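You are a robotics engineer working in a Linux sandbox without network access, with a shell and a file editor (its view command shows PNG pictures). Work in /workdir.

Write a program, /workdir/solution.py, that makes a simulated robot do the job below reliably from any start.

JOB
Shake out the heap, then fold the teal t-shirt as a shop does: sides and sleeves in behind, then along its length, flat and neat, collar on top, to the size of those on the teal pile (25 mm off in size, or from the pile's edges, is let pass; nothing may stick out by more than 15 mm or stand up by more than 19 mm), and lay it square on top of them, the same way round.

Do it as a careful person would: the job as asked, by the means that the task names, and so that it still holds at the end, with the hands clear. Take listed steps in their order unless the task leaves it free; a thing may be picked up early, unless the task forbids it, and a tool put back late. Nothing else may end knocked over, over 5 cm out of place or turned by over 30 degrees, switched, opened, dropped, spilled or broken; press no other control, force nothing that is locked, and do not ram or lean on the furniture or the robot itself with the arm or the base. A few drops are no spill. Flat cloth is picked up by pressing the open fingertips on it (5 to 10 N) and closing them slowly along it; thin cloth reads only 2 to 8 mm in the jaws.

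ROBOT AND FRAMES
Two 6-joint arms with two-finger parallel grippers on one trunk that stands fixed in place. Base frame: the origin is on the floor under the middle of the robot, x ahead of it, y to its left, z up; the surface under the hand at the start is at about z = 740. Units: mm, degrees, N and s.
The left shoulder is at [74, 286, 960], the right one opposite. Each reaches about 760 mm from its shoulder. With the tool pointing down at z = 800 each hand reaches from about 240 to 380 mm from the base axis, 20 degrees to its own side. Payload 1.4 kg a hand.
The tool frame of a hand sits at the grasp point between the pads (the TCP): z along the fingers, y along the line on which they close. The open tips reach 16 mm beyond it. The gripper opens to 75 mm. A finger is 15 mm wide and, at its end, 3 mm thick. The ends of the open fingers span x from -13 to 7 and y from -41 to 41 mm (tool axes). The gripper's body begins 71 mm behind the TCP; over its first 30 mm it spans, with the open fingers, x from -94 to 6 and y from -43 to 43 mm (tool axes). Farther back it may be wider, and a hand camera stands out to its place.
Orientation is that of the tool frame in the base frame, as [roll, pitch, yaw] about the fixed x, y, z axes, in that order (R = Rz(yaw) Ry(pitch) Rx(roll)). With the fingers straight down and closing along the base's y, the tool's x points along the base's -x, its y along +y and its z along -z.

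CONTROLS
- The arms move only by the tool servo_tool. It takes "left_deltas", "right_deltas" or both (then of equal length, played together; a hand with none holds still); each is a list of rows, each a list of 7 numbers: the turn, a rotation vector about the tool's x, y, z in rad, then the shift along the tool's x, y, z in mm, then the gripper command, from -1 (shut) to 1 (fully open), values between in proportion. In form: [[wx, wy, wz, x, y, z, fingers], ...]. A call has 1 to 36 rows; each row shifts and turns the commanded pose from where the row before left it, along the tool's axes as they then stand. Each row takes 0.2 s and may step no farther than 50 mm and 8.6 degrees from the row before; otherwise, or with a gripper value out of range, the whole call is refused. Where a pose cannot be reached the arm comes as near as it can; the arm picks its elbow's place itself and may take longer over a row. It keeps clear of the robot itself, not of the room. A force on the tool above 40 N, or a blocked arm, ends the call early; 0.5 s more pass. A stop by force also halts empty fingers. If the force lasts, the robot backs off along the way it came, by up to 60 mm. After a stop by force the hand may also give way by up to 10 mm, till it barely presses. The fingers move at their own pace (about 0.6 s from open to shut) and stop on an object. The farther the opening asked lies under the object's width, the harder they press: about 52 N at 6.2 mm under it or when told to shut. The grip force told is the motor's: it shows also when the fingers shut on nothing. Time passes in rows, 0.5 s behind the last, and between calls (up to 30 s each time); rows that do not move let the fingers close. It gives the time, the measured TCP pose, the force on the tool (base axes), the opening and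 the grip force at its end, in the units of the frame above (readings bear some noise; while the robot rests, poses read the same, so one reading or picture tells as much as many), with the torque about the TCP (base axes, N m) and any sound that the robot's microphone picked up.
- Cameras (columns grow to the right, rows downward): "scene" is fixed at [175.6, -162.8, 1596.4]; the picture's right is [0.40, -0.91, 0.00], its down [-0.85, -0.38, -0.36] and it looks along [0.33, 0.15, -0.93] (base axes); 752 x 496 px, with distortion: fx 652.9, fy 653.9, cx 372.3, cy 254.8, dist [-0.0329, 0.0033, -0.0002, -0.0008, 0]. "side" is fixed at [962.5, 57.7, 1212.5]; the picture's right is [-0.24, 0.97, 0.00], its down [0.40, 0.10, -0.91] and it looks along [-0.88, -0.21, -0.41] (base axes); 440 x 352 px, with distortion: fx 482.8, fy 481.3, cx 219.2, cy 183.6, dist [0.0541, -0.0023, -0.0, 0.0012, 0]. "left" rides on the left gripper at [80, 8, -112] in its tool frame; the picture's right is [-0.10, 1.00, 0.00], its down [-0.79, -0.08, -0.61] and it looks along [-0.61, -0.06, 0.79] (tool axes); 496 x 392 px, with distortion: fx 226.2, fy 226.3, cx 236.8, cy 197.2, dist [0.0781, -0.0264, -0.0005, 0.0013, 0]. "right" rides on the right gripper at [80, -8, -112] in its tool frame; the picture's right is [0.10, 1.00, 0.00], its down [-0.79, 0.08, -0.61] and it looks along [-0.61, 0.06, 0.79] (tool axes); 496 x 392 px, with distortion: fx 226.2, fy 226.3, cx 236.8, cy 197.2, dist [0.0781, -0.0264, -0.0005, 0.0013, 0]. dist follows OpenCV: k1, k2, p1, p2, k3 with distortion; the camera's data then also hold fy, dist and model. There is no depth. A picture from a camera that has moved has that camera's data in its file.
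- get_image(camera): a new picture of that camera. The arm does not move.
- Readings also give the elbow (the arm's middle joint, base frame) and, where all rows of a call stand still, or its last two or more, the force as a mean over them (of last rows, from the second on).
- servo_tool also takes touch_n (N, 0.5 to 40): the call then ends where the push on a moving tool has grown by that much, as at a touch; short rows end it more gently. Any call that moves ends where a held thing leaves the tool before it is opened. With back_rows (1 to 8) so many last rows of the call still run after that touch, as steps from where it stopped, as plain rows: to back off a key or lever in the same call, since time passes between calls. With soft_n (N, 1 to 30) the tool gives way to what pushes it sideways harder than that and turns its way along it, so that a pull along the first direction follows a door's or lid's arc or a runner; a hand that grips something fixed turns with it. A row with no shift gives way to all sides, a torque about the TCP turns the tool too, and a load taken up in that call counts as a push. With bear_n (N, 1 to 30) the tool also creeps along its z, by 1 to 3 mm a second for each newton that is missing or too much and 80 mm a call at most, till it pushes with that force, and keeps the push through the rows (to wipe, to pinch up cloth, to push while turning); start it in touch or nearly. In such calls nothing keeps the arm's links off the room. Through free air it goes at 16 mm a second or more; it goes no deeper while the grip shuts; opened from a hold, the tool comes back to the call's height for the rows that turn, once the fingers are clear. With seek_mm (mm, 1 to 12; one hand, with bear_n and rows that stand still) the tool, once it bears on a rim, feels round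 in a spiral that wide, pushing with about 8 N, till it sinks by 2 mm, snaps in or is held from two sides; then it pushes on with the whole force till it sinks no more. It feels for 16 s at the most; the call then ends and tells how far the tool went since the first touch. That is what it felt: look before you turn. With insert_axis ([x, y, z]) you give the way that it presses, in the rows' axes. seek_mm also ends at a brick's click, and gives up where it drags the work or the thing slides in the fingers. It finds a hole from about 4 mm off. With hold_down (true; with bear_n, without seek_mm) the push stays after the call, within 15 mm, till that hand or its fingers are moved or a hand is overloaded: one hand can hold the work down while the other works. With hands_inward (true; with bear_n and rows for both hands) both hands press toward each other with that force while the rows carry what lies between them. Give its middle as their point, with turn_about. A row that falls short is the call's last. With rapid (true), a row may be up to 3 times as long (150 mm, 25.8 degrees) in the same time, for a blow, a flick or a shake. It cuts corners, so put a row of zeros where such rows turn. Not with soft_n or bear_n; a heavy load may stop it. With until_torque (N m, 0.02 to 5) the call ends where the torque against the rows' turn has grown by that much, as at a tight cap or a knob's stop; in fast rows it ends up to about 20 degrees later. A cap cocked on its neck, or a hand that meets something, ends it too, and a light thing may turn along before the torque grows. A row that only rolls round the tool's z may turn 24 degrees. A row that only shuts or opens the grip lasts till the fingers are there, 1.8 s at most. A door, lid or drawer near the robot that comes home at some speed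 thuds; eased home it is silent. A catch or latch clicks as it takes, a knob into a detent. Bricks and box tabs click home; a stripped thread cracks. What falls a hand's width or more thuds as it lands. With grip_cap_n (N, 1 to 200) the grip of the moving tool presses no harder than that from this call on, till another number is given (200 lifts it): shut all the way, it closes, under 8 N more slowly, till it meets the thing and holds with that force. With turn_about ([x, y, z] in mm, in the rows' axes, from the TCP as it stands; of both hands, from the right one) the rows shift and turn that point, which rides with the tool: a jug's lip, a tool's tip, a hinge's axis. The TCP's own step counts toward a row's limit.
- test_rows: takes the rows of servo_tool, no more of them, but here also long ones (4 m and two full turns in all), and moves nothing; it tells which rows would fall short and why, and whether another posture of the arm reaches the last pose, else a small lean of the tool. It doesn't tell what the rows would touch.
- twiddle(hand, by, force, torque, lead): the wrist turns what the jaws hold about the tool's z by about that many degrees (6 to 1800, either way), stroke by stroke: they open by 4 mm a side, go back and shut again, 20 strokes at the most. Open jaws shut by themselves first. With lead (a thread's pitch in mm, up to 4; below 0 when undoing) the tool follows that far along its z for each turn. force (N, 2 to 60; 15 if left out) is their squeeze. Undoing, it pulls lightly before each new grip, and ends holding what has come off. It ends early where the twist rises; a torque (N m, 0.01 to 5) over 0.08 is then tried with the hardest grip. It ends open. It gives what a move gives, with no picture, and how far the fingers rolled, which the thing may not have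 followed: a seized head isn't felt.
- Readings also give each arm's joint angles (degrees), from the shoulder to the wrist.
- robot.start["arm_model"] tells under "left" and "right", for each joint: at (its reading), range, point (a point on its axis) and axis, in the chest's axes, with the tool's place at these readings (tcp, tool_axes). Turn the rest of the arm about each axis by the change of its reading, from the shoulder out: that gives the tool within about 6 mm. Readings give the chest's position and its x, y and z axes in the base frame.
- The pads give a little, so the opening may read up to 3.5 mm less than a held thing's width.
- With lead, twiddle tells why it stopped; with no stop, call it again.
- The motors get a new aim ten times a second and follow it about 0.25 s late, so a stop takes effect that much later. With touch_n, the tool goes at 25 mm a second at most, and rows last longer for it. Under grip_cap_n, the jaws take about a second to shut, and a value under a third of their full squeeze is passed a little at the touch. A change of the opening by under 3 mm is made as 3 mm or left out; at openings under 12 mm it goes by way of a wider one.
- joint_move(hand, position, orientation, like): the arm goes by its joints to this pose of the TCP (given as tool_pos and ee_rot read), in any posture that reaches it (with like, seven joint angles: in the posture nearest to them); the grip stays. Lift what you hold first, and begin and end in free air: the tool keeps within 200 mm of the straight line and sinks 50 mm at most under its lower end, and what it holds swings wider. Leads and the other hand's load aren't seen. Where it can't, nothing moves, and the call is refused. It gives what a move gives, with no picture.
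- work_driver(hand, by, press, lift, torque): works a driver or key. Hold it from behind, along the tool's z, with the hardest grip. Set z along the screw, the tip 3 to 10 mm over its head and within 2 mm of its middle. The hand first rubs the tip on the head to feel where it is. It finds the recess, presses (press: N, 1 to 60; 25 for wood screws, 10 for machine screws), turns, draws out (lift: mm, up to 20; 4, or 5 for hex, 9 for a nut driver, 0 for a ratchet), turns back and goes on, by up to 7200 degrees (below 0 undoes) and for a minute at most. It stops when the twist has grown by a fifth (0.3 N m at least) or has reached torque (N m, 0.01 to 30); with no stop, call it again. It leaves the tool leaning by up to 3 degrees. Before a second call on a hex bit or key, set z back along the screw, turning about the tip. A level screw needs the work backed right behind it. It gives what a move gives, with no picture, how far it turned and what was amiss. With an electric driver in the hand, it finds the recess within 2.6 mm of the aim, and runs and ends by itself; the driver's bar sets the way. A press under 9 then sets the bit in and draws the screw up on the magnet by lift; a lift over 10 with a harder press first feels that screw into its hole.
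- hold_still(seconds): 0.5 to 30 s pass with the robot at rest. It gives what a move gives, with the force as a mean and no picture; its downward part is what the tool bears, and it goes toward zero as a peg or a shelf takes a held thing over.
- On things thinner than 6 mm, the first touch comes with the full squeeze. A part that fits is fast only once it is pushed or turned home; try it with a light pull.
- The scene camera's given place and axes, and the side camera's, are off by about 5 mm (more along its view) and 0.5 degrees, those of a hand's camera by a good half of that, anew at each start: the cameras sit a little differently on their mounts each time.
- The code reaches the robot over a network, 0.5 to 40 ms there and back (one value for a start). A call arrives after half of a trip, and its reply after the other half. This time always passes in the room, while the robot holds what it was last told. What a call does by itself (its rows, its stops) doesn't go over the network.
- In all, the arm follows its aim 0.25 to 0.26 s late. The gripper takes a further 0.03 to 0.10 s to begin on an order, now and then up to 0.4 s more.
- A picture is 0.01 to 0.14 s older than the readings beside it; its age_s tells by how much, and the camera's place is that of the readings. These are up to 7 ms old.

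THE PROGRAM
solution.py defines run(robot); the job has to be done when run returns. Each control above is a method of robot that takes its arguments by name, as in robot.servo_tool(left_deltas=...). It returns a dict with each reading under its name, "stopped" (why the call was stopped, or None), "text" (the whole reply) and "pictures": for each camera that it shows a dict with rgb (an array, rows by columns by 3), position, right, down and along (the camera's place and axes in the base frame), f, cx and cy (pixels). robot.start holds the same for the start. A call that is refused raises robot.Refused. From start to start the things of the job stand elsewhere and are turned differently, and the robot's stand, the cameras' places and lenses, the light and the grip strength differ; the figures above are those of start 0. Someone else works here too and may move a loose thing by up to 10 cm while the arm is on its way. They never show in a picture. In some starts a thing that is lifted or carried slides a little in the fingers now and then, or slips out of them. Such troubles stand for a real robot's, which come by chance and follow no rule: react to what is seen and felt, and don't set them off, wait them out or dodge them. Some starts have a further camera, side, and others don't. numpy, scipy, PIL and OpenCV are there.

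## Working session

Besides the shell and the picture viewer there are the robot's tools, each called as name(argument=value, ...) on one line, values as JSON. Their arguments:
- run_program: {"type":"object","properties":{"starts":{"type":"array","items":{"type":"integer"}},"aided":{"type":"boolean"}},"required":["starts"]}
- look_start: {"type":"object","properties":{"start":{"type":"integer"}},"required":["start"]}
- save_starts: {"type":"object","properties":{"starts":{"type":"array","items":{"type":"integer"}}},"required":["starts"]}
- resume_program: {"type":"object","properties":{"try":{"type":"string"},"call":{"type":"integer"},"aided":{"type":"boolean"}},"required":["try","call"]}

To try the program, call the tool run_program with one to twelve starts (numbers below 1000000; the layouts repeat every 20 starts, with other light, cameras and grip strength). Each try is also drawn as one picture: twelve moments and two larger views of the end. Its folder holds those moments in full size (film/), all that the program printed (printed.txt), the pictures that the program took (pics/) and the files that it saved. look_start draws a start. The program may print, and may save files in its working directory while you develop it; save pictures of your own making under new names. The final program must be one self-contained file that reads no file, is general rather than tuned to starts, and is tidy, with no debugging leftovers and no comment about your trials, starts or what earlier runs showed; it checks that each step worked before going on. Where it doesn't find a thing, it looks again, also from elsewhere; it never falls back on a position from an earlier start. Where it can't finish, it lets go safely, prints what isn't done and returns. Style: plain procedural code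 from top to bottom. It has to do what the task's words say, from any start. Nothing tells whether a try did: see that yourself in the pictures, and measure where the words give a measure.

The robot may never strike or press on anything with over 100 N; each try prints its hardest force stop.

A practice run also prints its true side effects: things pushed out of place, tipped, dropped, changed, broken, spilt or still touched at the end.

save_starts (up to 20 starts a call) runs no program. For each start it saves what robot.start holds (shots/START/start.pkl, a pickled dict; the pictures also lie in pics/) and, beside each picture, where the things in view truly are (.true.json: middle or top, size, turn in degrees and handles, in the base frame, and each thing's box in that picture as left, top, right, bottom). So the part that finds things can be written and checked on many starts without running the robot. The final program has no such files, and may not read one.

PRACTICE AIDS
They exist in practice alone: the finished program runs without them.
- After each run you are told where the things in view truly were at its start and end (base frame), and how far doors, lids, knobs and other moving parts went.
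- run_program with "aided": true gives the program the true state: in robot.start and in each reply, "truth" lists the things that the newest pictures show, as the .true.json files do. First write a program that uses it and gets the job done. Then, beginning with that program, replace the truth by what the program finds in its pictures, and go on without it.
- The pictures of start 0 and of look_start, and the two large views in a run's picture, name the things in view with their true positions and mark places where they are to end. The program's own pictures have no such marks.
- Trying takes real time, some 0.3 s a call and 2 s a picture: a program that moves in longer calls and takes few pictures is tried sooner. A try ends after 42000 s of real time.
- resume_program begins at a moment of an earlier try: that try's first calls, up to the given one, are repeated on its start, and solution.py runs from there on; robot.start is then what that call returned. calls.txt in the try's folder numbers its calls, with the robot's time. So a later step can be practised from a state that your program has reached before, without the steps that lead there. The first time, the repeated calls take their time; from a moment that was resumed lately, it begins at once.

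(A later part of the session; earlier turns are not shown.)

```bash
cd /workdir && cat w/parts/c_hands.py
```

```text
from b_see import *
# ---------------------------------------------------------------- working with the fingertips

FINGER = 14.0   # from the grasp point to where cloth is held, along the fingers
SLANT = 0.55   # how far off square the board can be pushed
SWIVELS, TILTS = np.meshgrid(np.arange(-90, 91, 5.0), np.arange(-30, 124, 3.0), indexing="ij")


def tip_of(hand, read=False):
    """Where the fingertips are told to be, or where they are read to be, corrected."""
    axes = Rotation.from_euler("xyz", readings[hand + "_ee_rot"], degrees=True).as_matrix()
    position, axes = true_pose(hand, joints_for(hand, *((measured(hand), axes) if read else aim[hand][:2])))
    return position + FINGER * axes[:, 2]


def stance(hand):
    """Heading and tilt of the tool, as it is told to be."""
    axes = true_pose(hand, joints_for(hand, *aim[hand][:2]))[1]
    heading = wrap(bearing(axes[:, 1]) - 90)
    return heading, np.degrees(np.arctan2(axes[:2, 2] @ unit(heading), -axes[2, 2]))


def options(hand, tip, heading, firmness=1.0, floor=TABLE_Z, lean=0, finger=FINGER):
    """Joint angles and awkwardness of every stance that puts the fingertips here; inf where none does."""
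    axes = tool_axes(heading + SWIVELS, TILTS)
    tool = tip - finger * axes[..., 2]
    joints = true_joints(hand, tool, axes)
    room = np.minimum(joints - JOINT_LOW, JOINT_HIGH - joints)
    camera, wrist = tool + axes @ (100, 0, -112), tool + axes @ (-44, 0, -166)
    clear = camera[..., 2] - min(0, tip[2] - floor - 6) > floor + 22
    for part, margin in ((camera, 5), (wrist, 35)):
        clear &= (np.abs(part) > np.add(BEAM, (0, 30, 30)) + margin).any(-1)
        clear &= local(part[..., :2], world["table"])[..., 1] < TABLE_SIZE[1] / 2 + 50 - margin
    cost = firmness * (SWIVELS / 20) ** 2 + ((TILTS - lean) / (12 if lean else 50)) ** 2
    cost += (np.maximum(0, 10 - room) ** 2).sum(-1) / 60
    return joints, np.where(clear & (room.min(-1) > 0), cost, np.inf)


def awkwardness(hand, tip, heading=0.0, firmness=1.0, floor=TABLE_Z):
    return options(hand, tip, heading, firmness, floor)[1].min()


def postures(hand, tips, headings, firmness=1.0, floor=TABLE_Z, lean=0, start=None):
    """The smoothest and least awkward joint angles along a path of the fingertips."""
    def change(swivel, tilt):
        return ((SWIVELS - swivel) / 5) ** 2 + ((TILTS - tilt) / 6) ** 2

    totals, choices = [], []
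    total = np.zeros(SWIVELS.shape) if start is None else change(start[0] - headings[0], start[1])
    steps = -np.add.outer(np.arange(-3, 4) ** 2, (np.arange(-6, 7) / 2) ** 2)
    for tip, heading in zip(tips, headings):
        joints, cost = options(hand, tip, heading, firmness, floor, lean)
        total = ndimage.grey_erosion(total, structure=steps, mode="nearest") + cost
        if not np.isfinite(total.min()):
            raise Trouble(f"the {hand} hand cannot reach {np.round(tip)}")
        totals.append(total)
        choices.append(joints)
    path, onward = [], 0
    for total, joints in zip(totals[::-1], choices[::-1]):
        best = np.unravel_index((total + onward).argmin(), total.shape)
        onward = change(SWIVELS[best], TILTS[best])
        path.append(joints[best])
    return path[::-1]


def carry(paths, headings=None, pace=45, firmness=1.0, floor=TABLE_Z, lean=0, grip=None, rest=0):
    """Moves the fingertips together along lines of points, turning evenly to the given headings."""
    corners = {hand: np.array([tip_of(hand), *path], float) for hand, path in paths.items()}
    legs = np.max([np.linalg.norm(np.diff(points, axis=0), axis=1) for points in corners.values()], axis=0)
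    turn = max(abs(heading - stance(hand)[0]) for hand, heading in headings.items()) if headings else 0
    counts = np.ceil(np.maximum(legs / pace, turn / 8 * legs / (legs.sum() + 1e-6))).clip(1).astype(int)
    routes = {}
    for hand, points in corners.items():
        tips = np.vstack([np.linspace(a, b, count + 1)[1:] for a, b, count in zip(points, points[1:], counts)])
        first = stance(hand)
        turning = np.linspace(first[0], headings[hand] if headings else first[0], len(tips) + 1)[1:]
        routes[hand] = postures(hand, tips, turning, firmness, floor, lean, first)
    sweep(routes, 140, grip, rest)


def shift(moves, grip=None, rows=1):
    """Small moves of the hands that leave their turn as it is."""
    play({hand: [(aim[hand][0] + np.array(move) * k / rows, aim[hand][1]) for k in range(1, rows + 1)]
          for hand, move in moves.items()}, grip)


def retire(hands):
    """Takes empty hands up and back to where they rest."""
    routes = {}
    for hand in hands:
        joints = joints_for(hand, *aim[hand][:2])
        raised = joints - (0, 25, 0, 0, 0, 0) if aim[hand][0][2] < 1000 else joints
        routes[hand] = [raised, REST[hand]]
    sweep(routes)


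def peek(hand, spot, offsets=(-90, 90)):
    """Pictures of the table before and behind a spot, by the camera of an empty hand."""
    pictures = []
    for offset in offsets:
        joints, cost = options(hand, at_height(np.add(spot, (offset, 0)), TABLE_Z), 0, 3, finger=320)
        sweep({hand: [joints[np.unravel_index(cost.argmin(), cost.shape)]]}, grip=-1, rest=1)
        pictures.append(take_picture(hand))
    return pictures


def hover(spots, headings, firmness=1.0, floor=TABLE_Z, grip=0.2):
    """Brings open hands from above to just over their spots."""
    routes = {}
    for hand, spot in spots.items():
        tips = [at_height(spot, floor + height) for height in (190, 130, 70, 18)]
        routes[hand] = postures(hand, tips, [headings[hand]] * 4, firmness, floor)
    sweep({hand: route[:3] for hand, route in routes.items()}, grip=grip)
    sweep({hand: route[3:] for hand, route in routes.items()}, pace=30)


def pinch(spots, headings, opening=0.4, firmness=1.0, floor=TABLE_Z):
    """Presses the open fingertips on the cloth and shuts them along it, across the heading."""
    hover(spots, headings, firmness, floor, opening)
    for depth in (14, 24):
        moves = {}
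        for hand, spot in spots.items():
            softness = max(0, np.linalg.norm(spot - shoulder(hand)[:2]) - 400) / 22
            moves[hand] = at_height(0.7 * (spot - tip_of(hand, read=True)[:2]).clip(-10, 10),
                                    floor - depth - softness - tip_of(hand)[2])
        shift(moves, rows=3)
        shift({hand: (0, 0, 0) for hand in spots}, grip=-1)
        holding.update(hand for hand in spots if readings[hand + "_grip_width"] > 1)
        spots = {hand: spot for hand, spot in spots.items() if hand not in holding}
        if not spots:
            return
        shift({hand: (0, 0, floor + 25 - tip_of(hand)[2]) for hand in spots}, grip=opening, rows=3)
    raise Trouble("the fingers did not pick up the cloth")


def let_go(hands, floor=TABLE_Z):
    """Opens the hands and draws them up."""
    holding.difference_update(hands)
    shift({hand: (0, 0, 0) for hand in hands}, grip=-0.2)
    carry({hand: [tip_of(hand) + 40 * UP, at_height(tip_of(hand), max(tip_of(hand)[2] + 50, floor + 200))]
           for hand in hands}, firmness=0.3, floor=floor)


def gap():
    return np.linalg.norm(tip_of("left", read=True) - tip_of("right", read=True))


def pull_taut():
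    """Moves the hands apart till the cloth between them holds them back; gives its length."""
    across = tip_of("left") - tip_of("right")
    across /= np.linalg.norm(across)
    while gap() < 860:
        strain = np.linalg.norm(tip_of("left") - tip_of("right")) - gap()
        if strain > 30:
            return gap()
        carry({hand: [tip_of(hand) + (50 - strain) / 2 * SIDE[hand] * across] for hand in HANDS}, firmness=0.3)
    raise Trouble("the hands do not hold the same cloth")


def shake(hands, stroke, times=2):
    carry({hand: [tip_of(hand) + np.array(stroke) * out for out in (1, 1, 0, 0) * times] for hand in hands},
          pace=140, firmness=0.3)


def farthest(hand, start, direction, z, most, heading):
    """How far from start, up to most, the fingertips reach with ease at height z."""
    for distance in np.arange(most, 0, -10.0):
        if awkwardness(hand, at_height(start + distance * unit(direction), z), heading, 0.3) < 7:
            return distance
    raise Trouble(f"the {hand} hand cannot reach out")


def moved(pose, step):
    """A pose shifted along its own axes."""
    return np.array([*placed(step, pose), pose[2]])


def push_line(board, goal):
    """Where a fingertip starts, meets the board's edge and ends, to push it to the goal and turn it on the way."""
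    move = local(goal[:2], board)
    way = np.array([np.clip(move[0] / abs(move[1]), -SLANT, SLANT), np.sign(move[1])])
    distance = min(abs(move[1]), 220)
    lever = np.radians(goal[2] - board[2]) * 110 / np.expm1(distance / 275)
    contact = -way * (BOARD_SIZE[1] / 2 + 3) + (np.clip(lever, -30, 30) * way[1], 0)
    for nearer in range(0, 121, 20):
        line = placed(contact - (nearer, 0) + np.outer([-16, 0, min(distance + 10, 240 - 1.5 * nearer)], way), board)
        if awkwardness("right", at_height(line[0], TABLE_Z), board[2], 10) < 8:
            return line
    raise Trouble("the board's edge is out of reach")


def move_board(goal, good):
    """Pushes the board towards a goal with the right hand's shut fingers till it is seen in a good place."""
    for _ in range(5):
        board = world["board"]
        if good(board) or abs(local(goal[:2], board)[1]) < 8:
            return
        start, contact, end = push_line(board, goal)
        hover({"right": start}, {"right": board[2]}, 10, grip=-1)
        carry({"right": [at_height(point, TABLE_Z + 1) for point in (start, end)]}, {"right": board[2]}, 15, 10)
        clear = end + start - contact
        carry({"right": [at_height(clear, TABLE_Z + 10), at_height(clear, TABLE_Z + 190)]}, firmness=3)
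        retire(["right"])
        find_board(look())
    raise Trouble("the board would not slide to its place")
```

```bash
cd /workdir && cat w/parts/d_shirt.py
```

```text
from c_hands import *
# ---------------------------------------------------------------- the shirt

# The shirt's own frame starts in the middle of its hem; x runs across it and y to the collar.
HALF_OUTLINE = np.array([(230, 0), (230, 415), (262, 398), (358, 520), (326, 557), (290, 588),
                         (207, 645), (91, 704), (79, 722), (20, 705)], float)
OUTLINE = np.vstack([HALF_OUTLINE, HALF_OUTLINE[::-1] * (-1, 1), HALF_OUTLINE[:1]])
FOLD = PILE_SIZE[1] / 2
DRAG = 100.0   # how far the shirt is drawn along as a side goes under it
HEM_FOLD, SHOULDER_FOLD = np.array([FOLD, 0.0]), np.array([FOLD, 678.0])


def largest_patch(field):
    labels, count = ndimage.label(ndimage.binary_opening(field > 0.5, iterations=2))
    sizes = np.bincount(labels.ravel())[1:]
    if not count or sizes.max() * CELL ** 2 < 8000:
        raise Trouble("the shirt is not in sight")
    return ndimage.binary_fill_holes(ndimage.binary_dilation(labels == 1 + sizes.argmax(), iterations=3, mask=field > 0.5))


def cloth_on_table(pictures, z=TABLE_Z + 3):
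    """A map that is 1 on the shirt, 0 on the bare table and nan where neither is seen; and the shirt's cells."""
    field = chart(pictures, "cloth", z, past_pile=True)
    shirt = largest_patch(field)
    return np.where(shirt, np.fmax(field, ndimage.binary_erosion(shirt, iterations=2)), field), shirt


def heap_on_table():
    """The cells that the shirt covers in every view, so that its height adds nothing to its outline."""
    pictures = look()
    views = [in_picture(picture, "cloth", MAP_XY, TABLE_Z + 6) for picture in pictures]
    views.append(np.where(np.abs(MAP_XY[..., 1] + 40) < 240,
                          in_picture(take_picture("scene"), "cloth", MAP_XY, TABLE_Z + 6), np.nan))
    return largest_patch(np.where(inside(MAP_XY, world["board"], BOARD_SIZE, -10), 0, np.fmin.reduce(views)))


def outermost_tip(shirt, origin):
    """The shirt's tip that is farthest from origin: where to pinch it, and the way that it points."""
    points = MAP_XY[shirt]
    tip = points[np.linalg.norm(points - origin, axis=1).argmax()]
    direction = bearing(tip - points[np.linalg.norm(points - tip, axis=1) < 60].mean(0))
    tip = points[np.linalg.norm(points - tip, axis=1) < 25].mean(0)
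    return tip, direction


def across(direction, hand, spot):
    """The heading at which the jaws shut along a direction."""
    outward = bearing(spot - shoulder(hand)[:2]) / 2
    return outward + wrap(2 * (direction + 90 - outward)) / 2


def piece(wanted):
    points, normals = beads(OUTLINE, 8)
    keep = wanted(*points.T)
    return points[keep], normals[keep]


HEM_PIECE = piece(lambda x, y: (x > -90) & (y < 220))
SHOULDER_PIECE = piece(lambda x, y: (x > -100) & (y > 580))
FAR_PIECE = piece(lambda x, y: (x > -100) & (x < 290))
NEAR_SHOULDER_PIECE = piece(lambda x, y: (x < 100) & (y > 580))
NEAR_SLEEVE_PIECE = piece(lambda x, y: (x < 90) & (y > 330))


def fit(field, outline, pose):
    """Settles a piece of the outline on the map; gives its pose and the share of it that fits."""
    pose, off = settle(field, *outline, pose)
    return pose, np.mean(np.abs(off) < 5)


def search(field, outline, turns):
    poses = best_poses(slopes_of(field, 6), *outline, turns)
    return max((fit(field, outline, pose) for pose in poses[:5]), key=lambda found: found[1])


def on_table(points, margin):
    return inside(points, world["table"], TABLE_SIZE, margin).all()


def choose_bed():
    """Where to lay the shirt for its folds: collar to the left, on the table and well in reach."""
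    def fits(bed):
        points = placed([(-FOLD, 0), (-FOLD, 690), (FOLD, 720)], bed)
        return on_table(points, 12) and points[:2, 0].min() > 240 and points[1, 1] < 410

    return min(filter(fits, np.mgrid[370:520:5, -470:-250:10, -12:13:1].reshape(3, -1).T.astype(float)),
               key=lambda bed: placed((0, 400), bed)[0] - 0.5 * bed[1] + abs(bed[2]))


def board_places(side, turn):
    """Places on the table to which the board can be pushed from where it belongs, the nearest first."""
    for distance in range(0, 520, 10):
        for slant in sorted(np.linspace(-0.9, 0.9, 9) * SLANT, key=abs):
            pose = np.array([*placed(distance * np.array([slant, side]), world["home"]), turn])
            if on_table(placed(rectangle(*BOARD_SIZE), pose), -25):
                yield pose


def make_room():
    """Slides the board to the right till it is clear of the bed, but still in reach."""
    def effort(pose):
        return (np.linalg.norm(placed((0, -BOARD_SIZE[1] / 2), pose) - shoulder("right")[:2]).clip(570)
                + 0.3 * np.linalg.norm(pose - world["home"]))

    def room(pose):
        return -local(placed(rectangle(*BOARD_SIZE), pose), world["bed"])[:, 1].max()

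    goal = min((pose for pose in board_places(-1, world["bed"][2]) if room(pose) > 50), key=effort)
    move_board(goal, lambda pose: room(pose) > 33)


def bring_board():
    """Slides the board up to the folded shirt, where both hands can lay that on the pile."""
    def reachable(pose):
        return all(awkwardness(hand, at_height(placed((x, 125 * SIDE[hand]), pose), PILE_Z + z),
                               pose[2] + PACKET_HEADINGS[hand], 0.3, PILE_Z) < 7
                   for hand in HANDS for x, z in ((200, 370), (-175, 10)))

    beside = placed((-20, -FOLD - BOARD_SIZE[1] / 2 - 45), world["packet"])
    goal = min(board_places(1, world["packet"][2]), key=lambda pose: np.linalg.norm((pose[:2] - beside) * (1, 5)))
    print("board goal", goal, reachable(goal), reachable(goal - (0, 20, 0)))
    move_board(goal, lambda pose: reachable(pose) and pose[1] > goal[1] - 30)


def lay_down(ends, direction, hanging, headings, height=8, floor=TABLE_Z):
    """Lets the hanging cloth touch down in that direction from the ends and draws it to them, so that it lies flat."""
    out = min(farthest(hand, ends[hand], direction, floor + hanging, hanging + 40, headings[hand]) for hand in HANDS)
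    carry({hand: [at_height(ends[hand] + out * unit(direction), floor + hanging)] for hand in HANDS},
          headings, firmness=0.3)
    carry({hand: [at_height(ends[hand], floor + height + 15), at_height(ends[hand], floor + height)] for hand in HANDS},
          headings, 40, 0.3, floor)


def hold_up(middle, direction, length, z):
    """Raises the cloth between the hands, level and taut; gives its length."""
    line = {hand: middle + SIDE[hand] * length / 2 * unit(direction + 90) for hand in HANDS}
    carry({hand: [at_height(tip_of(hand), max(tip_of(hand)[2], TABLE_Z + 90)), at_height(line[hand], z)]
           for hand in HANDS}, dict.fromkeys(HANDS, direction), 60, 0.3)
    return pull_taut()


def take_sleeve():
    """The left hand takes the heap's outermost tip; the right hand draws it over first if it is too far."""
    for _ in range(3):
        shirt = heap_on_table()
        spot, direction = outermost_tip(shirt, MAP_XY[shirt].mean(0))
        hand = "left" if awkwardness("left", at_height(spot, TABLE_Z), across(direction, "left", spot)) < 5 else "right"
        pinch({hand: spot}, {hand: across(direction, hand, spot)})
        if hand == "left":
            return
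        carry({hand: [at_height(spot, TABLE_Z + 60), (420, 100, TABLE_Z + 60), (420, 110, TABLE_Z + 15)]}, firmness=0.1)
        let_go([hand])
        retire([hand])
    raise Trouble("the shirt stays out of the left hand's reach")


def shake_out():
    """Shakes the shirt from the left hand, and takes the trailing corner with the right; gives their distance."""
    for _ in range(3):
        sweep({"right": [(-35, -10, 85, 75, 0, 0)]})
        carry({"left": [at_height(tip_of("left"), max(tip_of("left")[2], 900)), (400, -60, 1300), (360, -50, 1490)]},
              {"left": -45}, 60, 0.1)
        shake(["left"], (-60, 110, 0))
        carry({"left": [(390, 130, 1410), (430, 290, 1260)]}, {"left": 0}, 40, 0.1)
        _, shirt = cloth_on_table(peek("right", (380, -70)))
        spot, direction = outermost_tip(shirt & (MAP_XY[..., 1] < 200), (430, 490))
        pinch({"right": spot}, {"right": across(direction, "right", spot)})
        length = hold_up(np.array([450.0, world["bed"][1] + 325]), 0, 630, 1290)
        print("diagonal", length)
        if length > 705:
            return length
        let_go(["right"])
    raise Trouble("the hands did not get a sleeve and the opposite corner of the hem")


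def lay_on_bed():
    """Swings the shirt out from its near shoulder and hem corner, and draws it flat onto the bed."""
    bed, headings = world["bed"], dict.fromkeys(HANDS, world["bed"][2])
    half = np.linalg.norm(tip_of("left") - tip_of("right")) / 2 - 10
    ends = {hand: placed((DRAG - 180, 340) + SIDE[hand] * half * unit(83), bed) for hand in HANDS}
    outs = {hand: ends[hand] + farthest(hand, ends[hand], bed[2], TABLE_Z + 480, 480, bed[2]) * unit(bed[2])
            for hand in HANDS}
    carry({hand: [at_height(outs[hand], TABLE_Z + z) for z in (480, 330)] for hand in HANDS}, headings, 125, 0.3)
    carry({hand: [at_height(ends[hand], TABLE_Z + 12)] for hand in HANDS}, headings, 40, 0.3)


def spread_out(length):
    """From a sleeve and the opposite corner of the hem to a flat shirt, held at its near shoulder."""
    middle = world["bed"][1] + 325
    shake(HANDS, (-130, 0, 0))
    lay_down({hand: np.array([740, middle - 50 + SIDE[hand] * (length + 16) / 2]) for hand in HANDS},
             180, 450, dict.fromkeys(HANDS, 0), 75)
    let_go(["left"])
    field, _ = cloth_on_table(peek("left", (400, middle + 40)))
    pose, share = search(field, NEAR_SLEEVE_PIECE, range(15, 75, 3))
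    print("sleeve", pose, share)
    pose, share = fit(field, NEAR_SHOULDER_PIECE, pose)
    print("shoulder", pose, share)
    if share < 0.5:
        raise Trouble("the shoulder does not lie open")
    pinch({"left": placed(SHOULDER_FOLD * (-1, 1) - (0, 8), pose)}, {"left": pose[2]})
    print("line", hold_up(placed((40, 340), world["bed"]), world["bed"][2], 600, 1290))
    shake(HANDS, (-130, 0, 0))
    lay_on_bed()


def tuck(side):
    """Lifts the fold line between the hands till the side beyond it hangs free, and draws the shirt over that."""
    spots = {hand: tip_of(hand, read=True)[:2] for hand in HANDS}
    turn = bearing(spots["left"] - spots["right"]) - 90

    def path(*steps):
        return {hand: [at_height(spots[hand] + turned((side * out, 8 * SIDE[hand]), turn), TABLE_Z + z)
                       for out, z in steps] for hand in HANDS}

    carry(path((-20, 50), (-110, 165), (-195, 245)), dict.fromkeys(HANDS, turn), 40)
    devrun.snap()
    carry(path((-10, 75), (DRAG - 20, 22), (DRAG, 8)), pace=30)
    devrun.snap()
    let_go(HANDS)
    retire(HANDS)


def fold_near_side():
    """Takes the hem where the near fold is to run, and lays the shirt down again with that side under it."""
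    bed = world["bed"]
    let_go(["right"])
    field, _ = cloth_on_table(peek("right", placed((DRAG + 20, 30), bed)))
    pose, share = search(field, HEM_PIECE, bed[2] + np.arange(-24, 25, 3))
    print("hem", pose, share)
    if share < 0.6:
        raise Trouble("the hem does not lie open")
    pinch({"right": placed(HEM_FOLD * (-1, 1) + (0, 6), pose)}, {"right": pose[2]})
    tuck(-1)


def edge_at(field, pose, start, end, reach=45):
    """How far the cloth's edge lies outside of a line in the frame of pose; outside is on the line's right."""
    points, normals = beads(np.array([start, end], float), 8)
    off = edge_offsets(lambda p: on_map(field, p), placed(points, pose), turned(normals, pose[2]), reach, 0.3)
    if np.isfinite(off).mean() < 0.3:
        raise Trouble("an edge of the shirt is not where it should be")
    return np.nanmedian(off)


def inspect():
    pictures = look()
    field, shirt = cloth_on_table(pictures)
    pose, share = search(field, FAR_PIECE, world["bed"][2] + np.arange(-20, 21, 2))
    hem, hem_share = fit(field, HEM_PIECE, pose)
    top, top_share = fit(field, SHOULDER_PIECE, pose)
    chest = placed(np.mgrid[-70:71:5, 420:561:5].reshape(2, -1).T, top)
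    print_share = np.mean(on_map(chart(pictures, "teal", TABLE_Z + 3), chest) < 0.4)
    print("inspect", pose, share, hem, hem_share, top, top_share, "print", print_share)
    if min(hem_share, top_share) < 0.6 or print_share < 0.05:
        raise Trouble("the shirt does not lie flat and face up")
    return field, hem, top


def fold_far_side():
    """Lifts the far fold line till that side hangs free, and lays it back with the side under it."""
    field, hem, top = inspect()
    frames, rows = {"left": top, "right": hem}, {"left": SHOULDER_FOLD[1] - 8, "right": 6}
    near = {"left": -FOLD - edge_at(field, top, (-FOLD, 620), (-FOLD, 480)),
            "right": -FOLD - edge_at(field, hem, (-FOLD, 200), (-FOLD, 60))}
    print("near", near)
    headings = {hand: frames[hand][2] for hand in HANDS}
    pinch({hand: placed((near[hand] + 2 * FOLD, rows[hand]), frames[hand]) for hand in HANDS}, headings)
    tuck(1)


STRIP = np.array([(-FOLD, 0), (FOLD, 0), SHOULDER_FOLD, *HALF_OUTLINE[-3:], *HALF_OUTLINE[:-4:-1] * (-1, 1),
                  SHOULDER_FOLD * (-1, 1), (-FOLD, 0)])
CREASE = 350.0
PACKET_HEADINGS = {"left": -90, "right": 80}


def fold_length():
    """Lifts the strip by its middle, turns it collar forward and lays it down doubled."""
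    field, _ = cloth_on_table(look(), TABLE_Z + 7)
    pose, share = search(field, beads(STRIP, 8), world["bed"][2] + np.arange(-14, 15, 2))
    print("strip", pose, share, [(round(edge_at(field, pose, (-FOLD, y + 60), (-FOLD, y))),
                                  round(edge_at(field, pose, (FOLD, y), (FOLD, y + 60)))) for y in range(10, 620, 100)],
          edge_at(field, pose, (-100, 0), (100, 0)), edge_at(field, pose, (25, 705), (-25, 705)))
    near = -FOLD - edge_at(field, pose, (-FOLD, CREASE + 40), (-FOLD, CREASE - 40))
    far = FOLD + edge_at(field, pose, (FOLD, CREASE - 40), (FOLD, CREASE + 40))
    pinch({"left": placed((near + 18, CREASE), pose), "right": placed((far - 18, CREASE), pose)},
          {"left": pose[2], "right": pose[2] + 10})
    half = (far - near) / 2 - 18 + 6
    carry({hand: [at_height(placed(((near + far) / 2 - SIDE[hand] * half, CREASE), pose), TABLE_Z + 400)]
           for hand in HANDS}, pace=35, firmness=0.3)
    poses = [np.array([x, y, min(world["table"][2] / 2, 0)]) for x in range(460, 540, 5) for y in range(0, 161, 5)]
    world["packet"] = max((pose for pose in poses if on_table(placed(rectangle(*PILE_SIZE), pose), 5)),
                          key=lambda pose: pose[1] - pose[0])
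    place = moved(world["packet"], (-PILE_SIZE[0] / 2, 0))
    middles = np.linspace(placed(((near + far) / 2, CREASE), pose), placed((150, 0), place), 5)[1:]
    turns = np.linspace(pose[2] + 90, place[2], 5)[1:]
    headings = {"left": place[2] - 90, "right": place[2] - 80}
    carry({hand: [at_height(middle + SIDE[hand] * half * unit(turn + 90), TABLE_Z + 400)
                  for middle, turn in zip(middles, turns)] for hand in HANDS}, headings, 35, 0.3)
    lay_down({hand: placed((0, SIDE[hand] * half), place) for hand in HANDS}, place[2], 370, headings, 15)
    let_go(HANDS)
    retire(HANDS)


def find_packet(pictures):
    field, _ = cloth_on_table(pictures, TABLE_Z + 14)
    pose, share = search(field, beads(rectangle(*PILE_SIZE), 8), range(-24, 25, 2))
    corners = rectangle(*PILE_SIZE)
    edges = [edge_at(field, pose, a, b) for a, b in zip(corners, corners[1:])]
    print("packet", pose, share, edges)
    return pose, edges


def stack():
    """Takes the folded shirt by its fold and lays it on the pile."""
    pictures = look()
    find_board(pictures)
    pose, (right, far, left, near) = find_packet(pictures)
    sides = {"left": FOLD + left - 22, "right": -FOLD - right + 22}
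    pinch({hand: placed((-PILE_SIZE[0] / 2 - near + 14, sides[hand]), pose) for hand in HANDS},
          {hand: pose[2] + PACKET_HEADINGS[hand] for hand in HANDS}, 0.6)
    half = (sides["left"] - sides["right"]) / 2 + 6
    carry({hand: [at_height(placed((x, (left - right) / 2 + SIDE[hand] * half), pose), TABLE_Z + z)
                  for x, z in ((-165, 50), (100, 380), (100, 450))] for hand in HANDS}, pace=35, firmness=0.3)
    pile = moved(world["board"], (-8, 4)) + (0, 0, 1)
    lay_down({hand: placed((-PILE_SIZE[0] / 2 + 14, SIDE[hand] * half), pile) for hand in HANDS}, pile[2], 390,
             {hand: pile[2] + PACKET_HEADINGS[hand] for hand in HANDS}, 15, PILE_Z)
    let_go(HANDS, PILE_Z)
    retire(HANDS)


def put_board_back():
    home = world["home"]
    move_board(home, lambda pose: abs(local(home[:2], pose)[1]) < 15)
```

```bash
cd /workdir && cat w/drv_full.py; echo ------; cat w/devrun.py; echo ------; cat w/mk.py; echo -----; cat w/sl.sh; echo -----; cat w/lk.py; echo -----; cat w/ed.py; echo ----; cat w/t_fake.py; echo; cat solution.py; ls runs | tail -20
```

```text
import sys; sys.path.insert(0,'/workdir/w')
import devrun; from devrun import mark
from d_shirt import *
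import d_shirt as d, traceback
def spread(): spread_out(shake_out())
def run(r):
    devrun.begin(r)
    try:
        find_bearings(); world['home']=world['board']; world['bed']=choose_bed(); print(world['bed']); mark('cal')
        for step in (make_room, take_sleeve, spread, fold_near_side, fold_far_side, fold_length, bring_board, stack, put_board_back):
            step(); mark(step.__name__)
        d.look()
    except Exception: traceback.print_exc(file=sys.stdout)
------
import sys,os,pickle,time,traceback,glob
sys.path.insert(0,'/workdir/w'); sys.path.insert(0,'/workdir/w/parts')
import numpy as np, devlog, importlib
import a_motion as c
np.set_printoptions(precision=1,suppress=True,linewidth=200,legacy='1.25')
MODS=[importlib.import_module(os.path.basename(f)[:-3]) for f in sorted(glob.glob('/workdir/w/parts/?_*.py'))]
def setall(name,v):
    for m in MODS:
        if hasattr(m,name): setattr(m,name,v)
from b_see import *
KEEP=('rgb','position','right','down','along','f','fy','cx','cy','dist','camera','joints')
R=None
def begin(r,resume=None):
    global R
    MODS[3].devrun=sys.modules[__name__]; devlog.quiet(); R=devlog.Tap(r,c); setall('robot',R); readings.update(r.start)
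    os.makedirs('st',exist_ok=True); R.hook=lambda:dump(f'st/{R.n}.pkl')
    look0=MODS[1].look
    def look(*a,**k):
        P=look0(*a,**k)
        pickle.dump(([{k:p[k] for k in KEEP} for p in P],dict(world),dict(errors),dict(R.truth)),open(f'look_{R.n:03d}.pkl','wb'))
        print('LOOK',R.n); R.T(); return P
    setall('look',look)
    peek0=MODS[2].peek
    def peek(*a,**k):
        P=peek0(*a,**k)
        pickle.dump(([{k:p[k] for k in KEEP} for p in P],dict(world),dict(errors),dict(R.truth)),open(f'look_{R.n:03d}.pkl','wb'))
        print('PEEK',R.n); R.T(); return P
    setall('peek',peek)
    cal0=MODS[1].calibrate
    def calibrate(high,low):
        pickle.dump(([{k:p[k] for k in KEEP} for p in high],[{k:p[k] for k in KEEP} for p in low],dict(R.truth)),open('cal.pkl','wb')); cal0(high,low)
        b=R.truth.get('shirt board'); print('CAL',world,errors,b and world['board']-[*b['centre'][:2],b['yaw']+90])
    setall('calibrate',calibrate)
    if resume:
        S=pickle.load(open(resume,'rb')); aim.update(S['aim']); world.update(S['world']); errors.update(S['errors']); holding.update(S['holding']); R.n=S['n']; R.truth.update(S['truth']); readings.update(S['readings'])
        return R
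    for h in HANDS: aim[h]=[None,None,1.0]; adopt_measured(h)
    sweep({h:[joints_for(h,at_height(aim[h][0],max(aim[h][0][2],1000)),aim[h][1]),REST[h]] for h in HANDS},grip=-1)
    return R
def mark(tag):
    print('MARK',tag,R.n,time.strftime('%H:%M:%S')); R.T(); b=R.truth.get('shirt board')
    if b: print('    board',b['centre'],b['yaw']+90,world.get('board'))
    dump(f'st/{R.n}.pkl'); sys.stdout.flush()
def dump(f):
    pickle.dump(dict(aim=aim,world=world,errors=errors,holding=holding,n=R.n,truth=R.truth,readings={k:v for k,v in readings.items() if k not in('pictures','truth')}),open(f,'wb'))
def snap(cams=('side',)):
    for cam in cams:
        try: cv2.imwrite(f'snap_{R.n+1:03d}_{cam}.png',R.get_image(camera=cam)['pictures'][cam]['rgb'][...,::-1])
        except R.Refused: pass
------
"""mk.py try call 'code' : driver that resumes"""
import sys
t,n,code=sys.argv[1:4]
open('/workdir/solution.py','w').write(f'''import sys; sys.path.insert(0,'/workdir/w')
import devrun; from devrun import mark, snap
from d_shirt import *
import d_shirt as d, traceback
def steps(*fs):
    for f in fs: f(); mark(f.__name__)
def run(r):
    R=devrun.begin(r,'/workdir/runs/{t}/st/{n}.pkl')
    try:
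        {code}
    except Exception: traceback.print_exc(file=sys.stdout)
''')
-----
cat /workdir/runs/$1*/log.txt | cut -c1-170 | awk '/^    T/{if($0==last)next; last=$0} {print}'
-----
"""lk.py cols run_start:n ... : maps of looks"""
from vl import *
args=sys.argv[1:]; S=1; box=(100,950,-600,600)
if args[0].startswith('-s'): S=int(args.pop(0)[2:])
if args[0].startswith('-b'): box=eval(args.pop(0)[2:])
cols=int(args.pop(0)); ims=[]
for a in args:
    r,ns=a.split(':'); r,s=r.split('_'); d=glob.glob(f'/workdir/runs/{int(r):03d}_start{s}')[0]
    fs=[f'{d}/look_{int(n):03d}.pkl' for n in ns.split(',')] if ns[0]!='>' else [f for f in sorted(glob.glob(d+'/look_*')) if int(f[-7:-4])>int(ns[1:])]
    for f in fs:
        P,t=load(f); m=colour(P,745,S,1.3); truthdots(m,t,S); m=crop(m,*box,S).copy(); cv2.putText(m,f'{r}_{s}:{f[-7:-4]}',(4,14),0,.5,(255,255,0)); ims.append(m)
save('o.png',[ims[i:i+cols] for i in range(0,len(ims),cols)])
-----
import re
def sub(f,a,b,n=1):
    s=open(f).read(); assert s.count(a)>=1,(f,a); open(f,'w').write(s.replace(a,b) if n==0 else s.replace(a,b,n))
def fn(f,name,text):
    s=open(f).read(); m=re.search(r'^def %s\(.*?(\n\n\n|\Z)'%name,s,flags=re.S|re.M); assert m,(f,name)
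    open(f,'w').write(s[:m.start()]+(text.strip('\n')+('\n\n\n' if m.end()<len(s) else '\n') if text else '')+s[m.end():])
A,B,C,D=['/workdir/w/parts/'+n+'.py' for n in('a_motion','b_see','c_hands','d_shirt')]
----
import sys; sys.path.insert(0,'/workdir/w')
import devrun,devlog,fake,pickle,time,traceback
from d_shirt import *
import d_shirt as d, c_hands as ch, a_motion as am
devlog.quiet=lambda:None
d.devrun=devrun; devrun.snap=lambda *a:0
V='-v' in sys.argv
for s in [int(a) for a in sys.argv[1:] if a!='-v']:
    F=fake.Fake(); holding.clear()
    devrun.setall('robot',devlog.Tap(F,am) if V else F); readings.update(F.start)
    for h in HANDS: aim[h]=[None,None,1.0]; adopt_measured(h)
    W,E=pickle.load(open(f'/workdir/w/cal_{s}.pkl','rb')); world.update(W); errors.update(E); world['home']=world['board']
    devrun.setall('take_picture',lambda c:None); devrun.setall('find_board',lambda p:None)
    def mb(g,good): world['board']=g
    d.move_board=mb
    world['bed']=bed=choose_bed(); print('==',s,world['table'],bed)
    d.heap_on_table=lambda:np.ones(MAP_XY.shape[:2],bool); d.cloth_on_table=lambda *a:(None,np.ones(MAP_XY.shape[:2],bool))
    d.outermost_tip=lambda s,o:(np.array([380,-10.]),-90) if holding else (np.array([400,0.]),-150)
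    d.fit=lambda f,o,p:(p,1); d.edge_at=lambda *a:0; d.inspect=lambda:(None,bed,bed)
    def srch(f,o,t):
        if o is NEAR_SLEEVE_PIECE: F.L=660; return np.array([*(np.array([390,bed[1]+400])-turned((-143,678),42)),42]),1
        return (bed,1) if len(o[0])!=len(beads(rectangle(*PILE_SIZE),8)[0]) else (world['packet'],1)
    d.search=srch; F.L=770
    try:
        for f in (make_room,take_sleeve,lambda:spread_out(shake_out()),fold_near_side,fold_far_side,fold_length,bring_board,stack):
            t0=time.time(); t=F.t; f(); print(' ',f.__name__,round(time.time()-t0,1),round(F.t-t),world['board'] if 'o' in f.__name__[-4:] else '')
    except Trouble: print(traceback.format_exc()[-900:])

import sys; sys.path.insert(0,'/workdir/w')
import devrun; from devrun import mark, snap
from d_shirt import *
import d_shirt as d, traceback
def steps(*fs):
    for f in fs: f(); mark(f.__name__)
def run(r):
    R=devrun.begin(r,'/workdir/runs/020_start32/st/112.pkl')
    try:
        spots={'left':np.array([505.,400]),'right':np.array([478.,-244])}
        pinch(spots,dict.fromkeys(HANDS,0))
        spots={h:tip_of(h,True)[:2] for h in HANDS}; print(spots)
        def go(*st,pace=45,lean=-30): carry({h:[at_height(spots[h]+(-dd,8*SIDE[h]),TABLE_Z+z) for dd,z in st] for h in HANDS},dict.fromkeys(HANDS,0),pace,3,lean=lean); print('   at',st[-1],[tip_of(h,True) for h in HANDS],[stance(h)[1].round() for h in HANDS])
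        go((10,50),(80,165),(170,245)); snap(('side',))
        go((150,200)); go((70,115)); snap(('side',)); go((45,80)); snap(('scene',)); go((20,50)); go((0,10)); snap(('scene',))
        go((10,50),(80,165),(150,200),(110,110),(0,70),(-20,10)); snap(('scene',))
        go((-10,50),(80,165),(130,200),(30,100),(-70,75),(-90,10)); snap(('scene',))
        let_go(HANDS); retire(HANDS); d.look()
    except Exception: traceback.print_exc(file=sys.stdout)
014_start27
014_start32
014_start33
014_start39
015_start20
015_start27
015_start32
015_start33
016_start20
016_start27
016_start32
016_start33
017_start32
017_start33
018_start32
019_start20
019_start32
020_start32
021_start32
022_start32
```

View /workdir/start0/pics/000_scene.png

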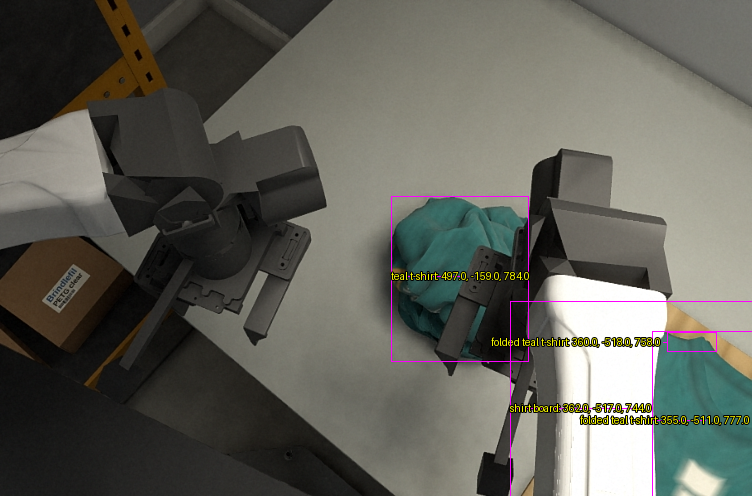

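```bash
cd /workdir && ls runs/019_start32 runs/019_start20 runs/020_start32 runs/022_start32 && python3 w/lk.py 3 '19_32:>60' '19_20:>60' '20_32:>0' '22_32:>0'; cat w/vl.py; cat w/devlog.py
```

```text
runs/019_start20:
cal.pkl
calls.txt
film
film.png
log.txt
look_009.pkl
look_034.pkl
look_041.pkl
look_057.pkl
look_070.pkl
look_089.pkl
look_105.pkl
look_125.pkl
pics
printed.txt
solution.py
st

runs/019_start32:
cal.pkl
calls.txt
film
film.png
log.txt
look_009.pkl
look_034.pkl
look_046.pkl
look_053.pkl
look_066.pkl
look_084.pkl
look_100.pkl
look_120.pkl
pics
printed.txt
solution.py
st

runs/020_start32:
calls.txt
film
film.png
log.txt
look_101.pkl
look_119.pkl
pics
printed.txt
snap_107_side.png
snap_109_side.png
solution.py
st

runs/022_start32:
calls.txt
film
film.png
log.txt
look_140.pkl
pics
printed.txt
snap_118_side.png
snap_121_side.png
snap_123_scene.png
snap_126_scene.png
snap_128_scene.png
snap_130_scene.png
solution.py
st
import sys,pickle; sys.path.insert(0,'/workdir/w'); sys.path.insert(0,'/workdir/w/parts')
import numpy as np, cv2, glob, importlib, os
for f in sorted(glob.glob('/workdir/w/parts/?_*.py')): exec('from %s import *'%os.path.basename(f)[:-3])
np.set_printoptions(precision=1,suppress=True,linewidth=200,legacy='1.25')
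def load(path):
    P,w,e,t=pickle.load(open(path,'rb')); world.update(w); errors.update(e)
    return [prepare(p,p['camera'],p['joints']) for p in P],t
def px(p,s=1): # map image: x up, y left
    c=(np.asarray(p,float)[...,:2]-MAP_ORIGIN)/CELL
    return np.stack([(MAP_XY.shape[1]-1-c[...,1])*s,(MAP_XY.shape[0]-1-c[...,0])*s],-1)
def img(field,s=1):
    f=np.asarray(field,np.float32)
    if f.ndim==2: f=np.dstack([f]*3)
    bad=np.isnan(f).any(2); a=(np.nan_to_num(f).clip(0,1)*255).astype(np.uint8); a[bad]=(90,0,90)
    a=np.ascontiguousarray(a[::-1,::-1]); return cv2.resize(a,None,fx=s,fy=s,interpolation=cv2.INTER_CUBIC) if s!=1 else a
def colour(P,z=743,s=1,gain=1.5): return img(chart(P,'colour',z).clip(0,9)**0.7*gain*0.7,s)
def line(a,pts,c=(255,0,0),s=1,closed=False): cv2.polylines(a,[(px(pts,s)*8+(s-1)*4).round().astype(np.int32)],closed,c,1,cv2.LINE_AA,3)
def dot(a,p,c=(255,0,0),s=1,r=3): cv2.circle(a,tuple((px(p,s)+(s-1)/2).round().astype(int)),r,c,1)
def crop(a,x0,x1,y0,y1,s=1):
    (u0,v0),(u1,v1)=px([(x1,y1),(x0,y0)],s).astype(int); return a[max(v0,0):v1,max(u0,0):u1]
def truthdots(a,t,s=1):
    sh=t.get('teal t-shirt')
    if sh and 'own_corners' in sh:
        for p in sh['own_corners']: dot(a,p,(255,255,0),s)
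def save(name,rows):
    if isinstance(rows,np.ndarray): rows=[[rows]]
    R=[np.hstack([np.pad(a,((0,max(b.shape[0] for b in r)-a.shape[0]),(0,4),(0,0))) for a in r]) for r in rows]
    W=max(r.shape[1] for r in R); A=np.vstack([np.pad(r,((0,4),(0,W-r.shape[1]),(0,0))) for r in R])
    cv2.imwrite('/workdir/w/'+name,A[...,::-1])
import time,sys,os,numpy as np,json
class Tap:
    """logs every call of the robot"""
    def __init__(s,robot,core):
        s.r=robot; s.core=core; s.start=robot.start; s.Refused=robot.Refused; s.n=0; s.truth={}; s.note(robot.start); s.picn=0; s.hook=None
    def note(s,r):
        for t in r.get('truth',[]) or []:
            k=t['name']
            if k.startswith('folded'): k='pile' if t['centre'][2]>768 else 'pile2'
            s.truth[k]=t
    def T(s):
        t=s.truth.get('teal t-shirt')
        if t: print('    T',[[int(v) for v in c] for c in t['own_corners']],'neck',[int(v) for v in t['neck']],'open',t['lies_open'],'top',t['top_z'])
    def __getattr__(s,name):
        f=getattr(s.r,name)
        def call(**k):
            t0=time.time(); r=f(**k); s.note(r)
            if name!='test_rows': s.n+=1
            if 'time_s' in r and name not in('get_image','test_rows'):
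                n=len(k.get('left_deltas') or k.get('right_deltas') or [])
                o=f"#{s.n} {time.time()-t0:.0f}r {r['time_s']}s {n}{'R' if k.get('rapid') else ''} {r['stopped'] or ''}"
                for h in ('left','right'):
                    if h+'_deltas' in k or name!='servo_tool':
                        p=np.array(r[h+'_tool_pos']); g=lambda v:','.join('%.0f'%x for x in v)
                        o+=f" |{h[0]} {g(p)} e{g(p-s.core.aim[h][0])} F{g(r[h+'_contact_force'])} w{r[h+'_grip_width']}"
                for l in r['text'].split('\n'):
                    if 'out of reach' in l or 'sound' in l or 'heard' in l: o+='\n   !! '+l[:250]
                print(o)
                if s.core.holding and n>1: s.T()
                sys.stdout.flush()
                if s.hook: s.hook()
            return r
        return call
def startno(): return int(os.getcwd().split('start')[-1].split('_')[0])
def quiet(): sys.stdout=open('log.txt','w')
```

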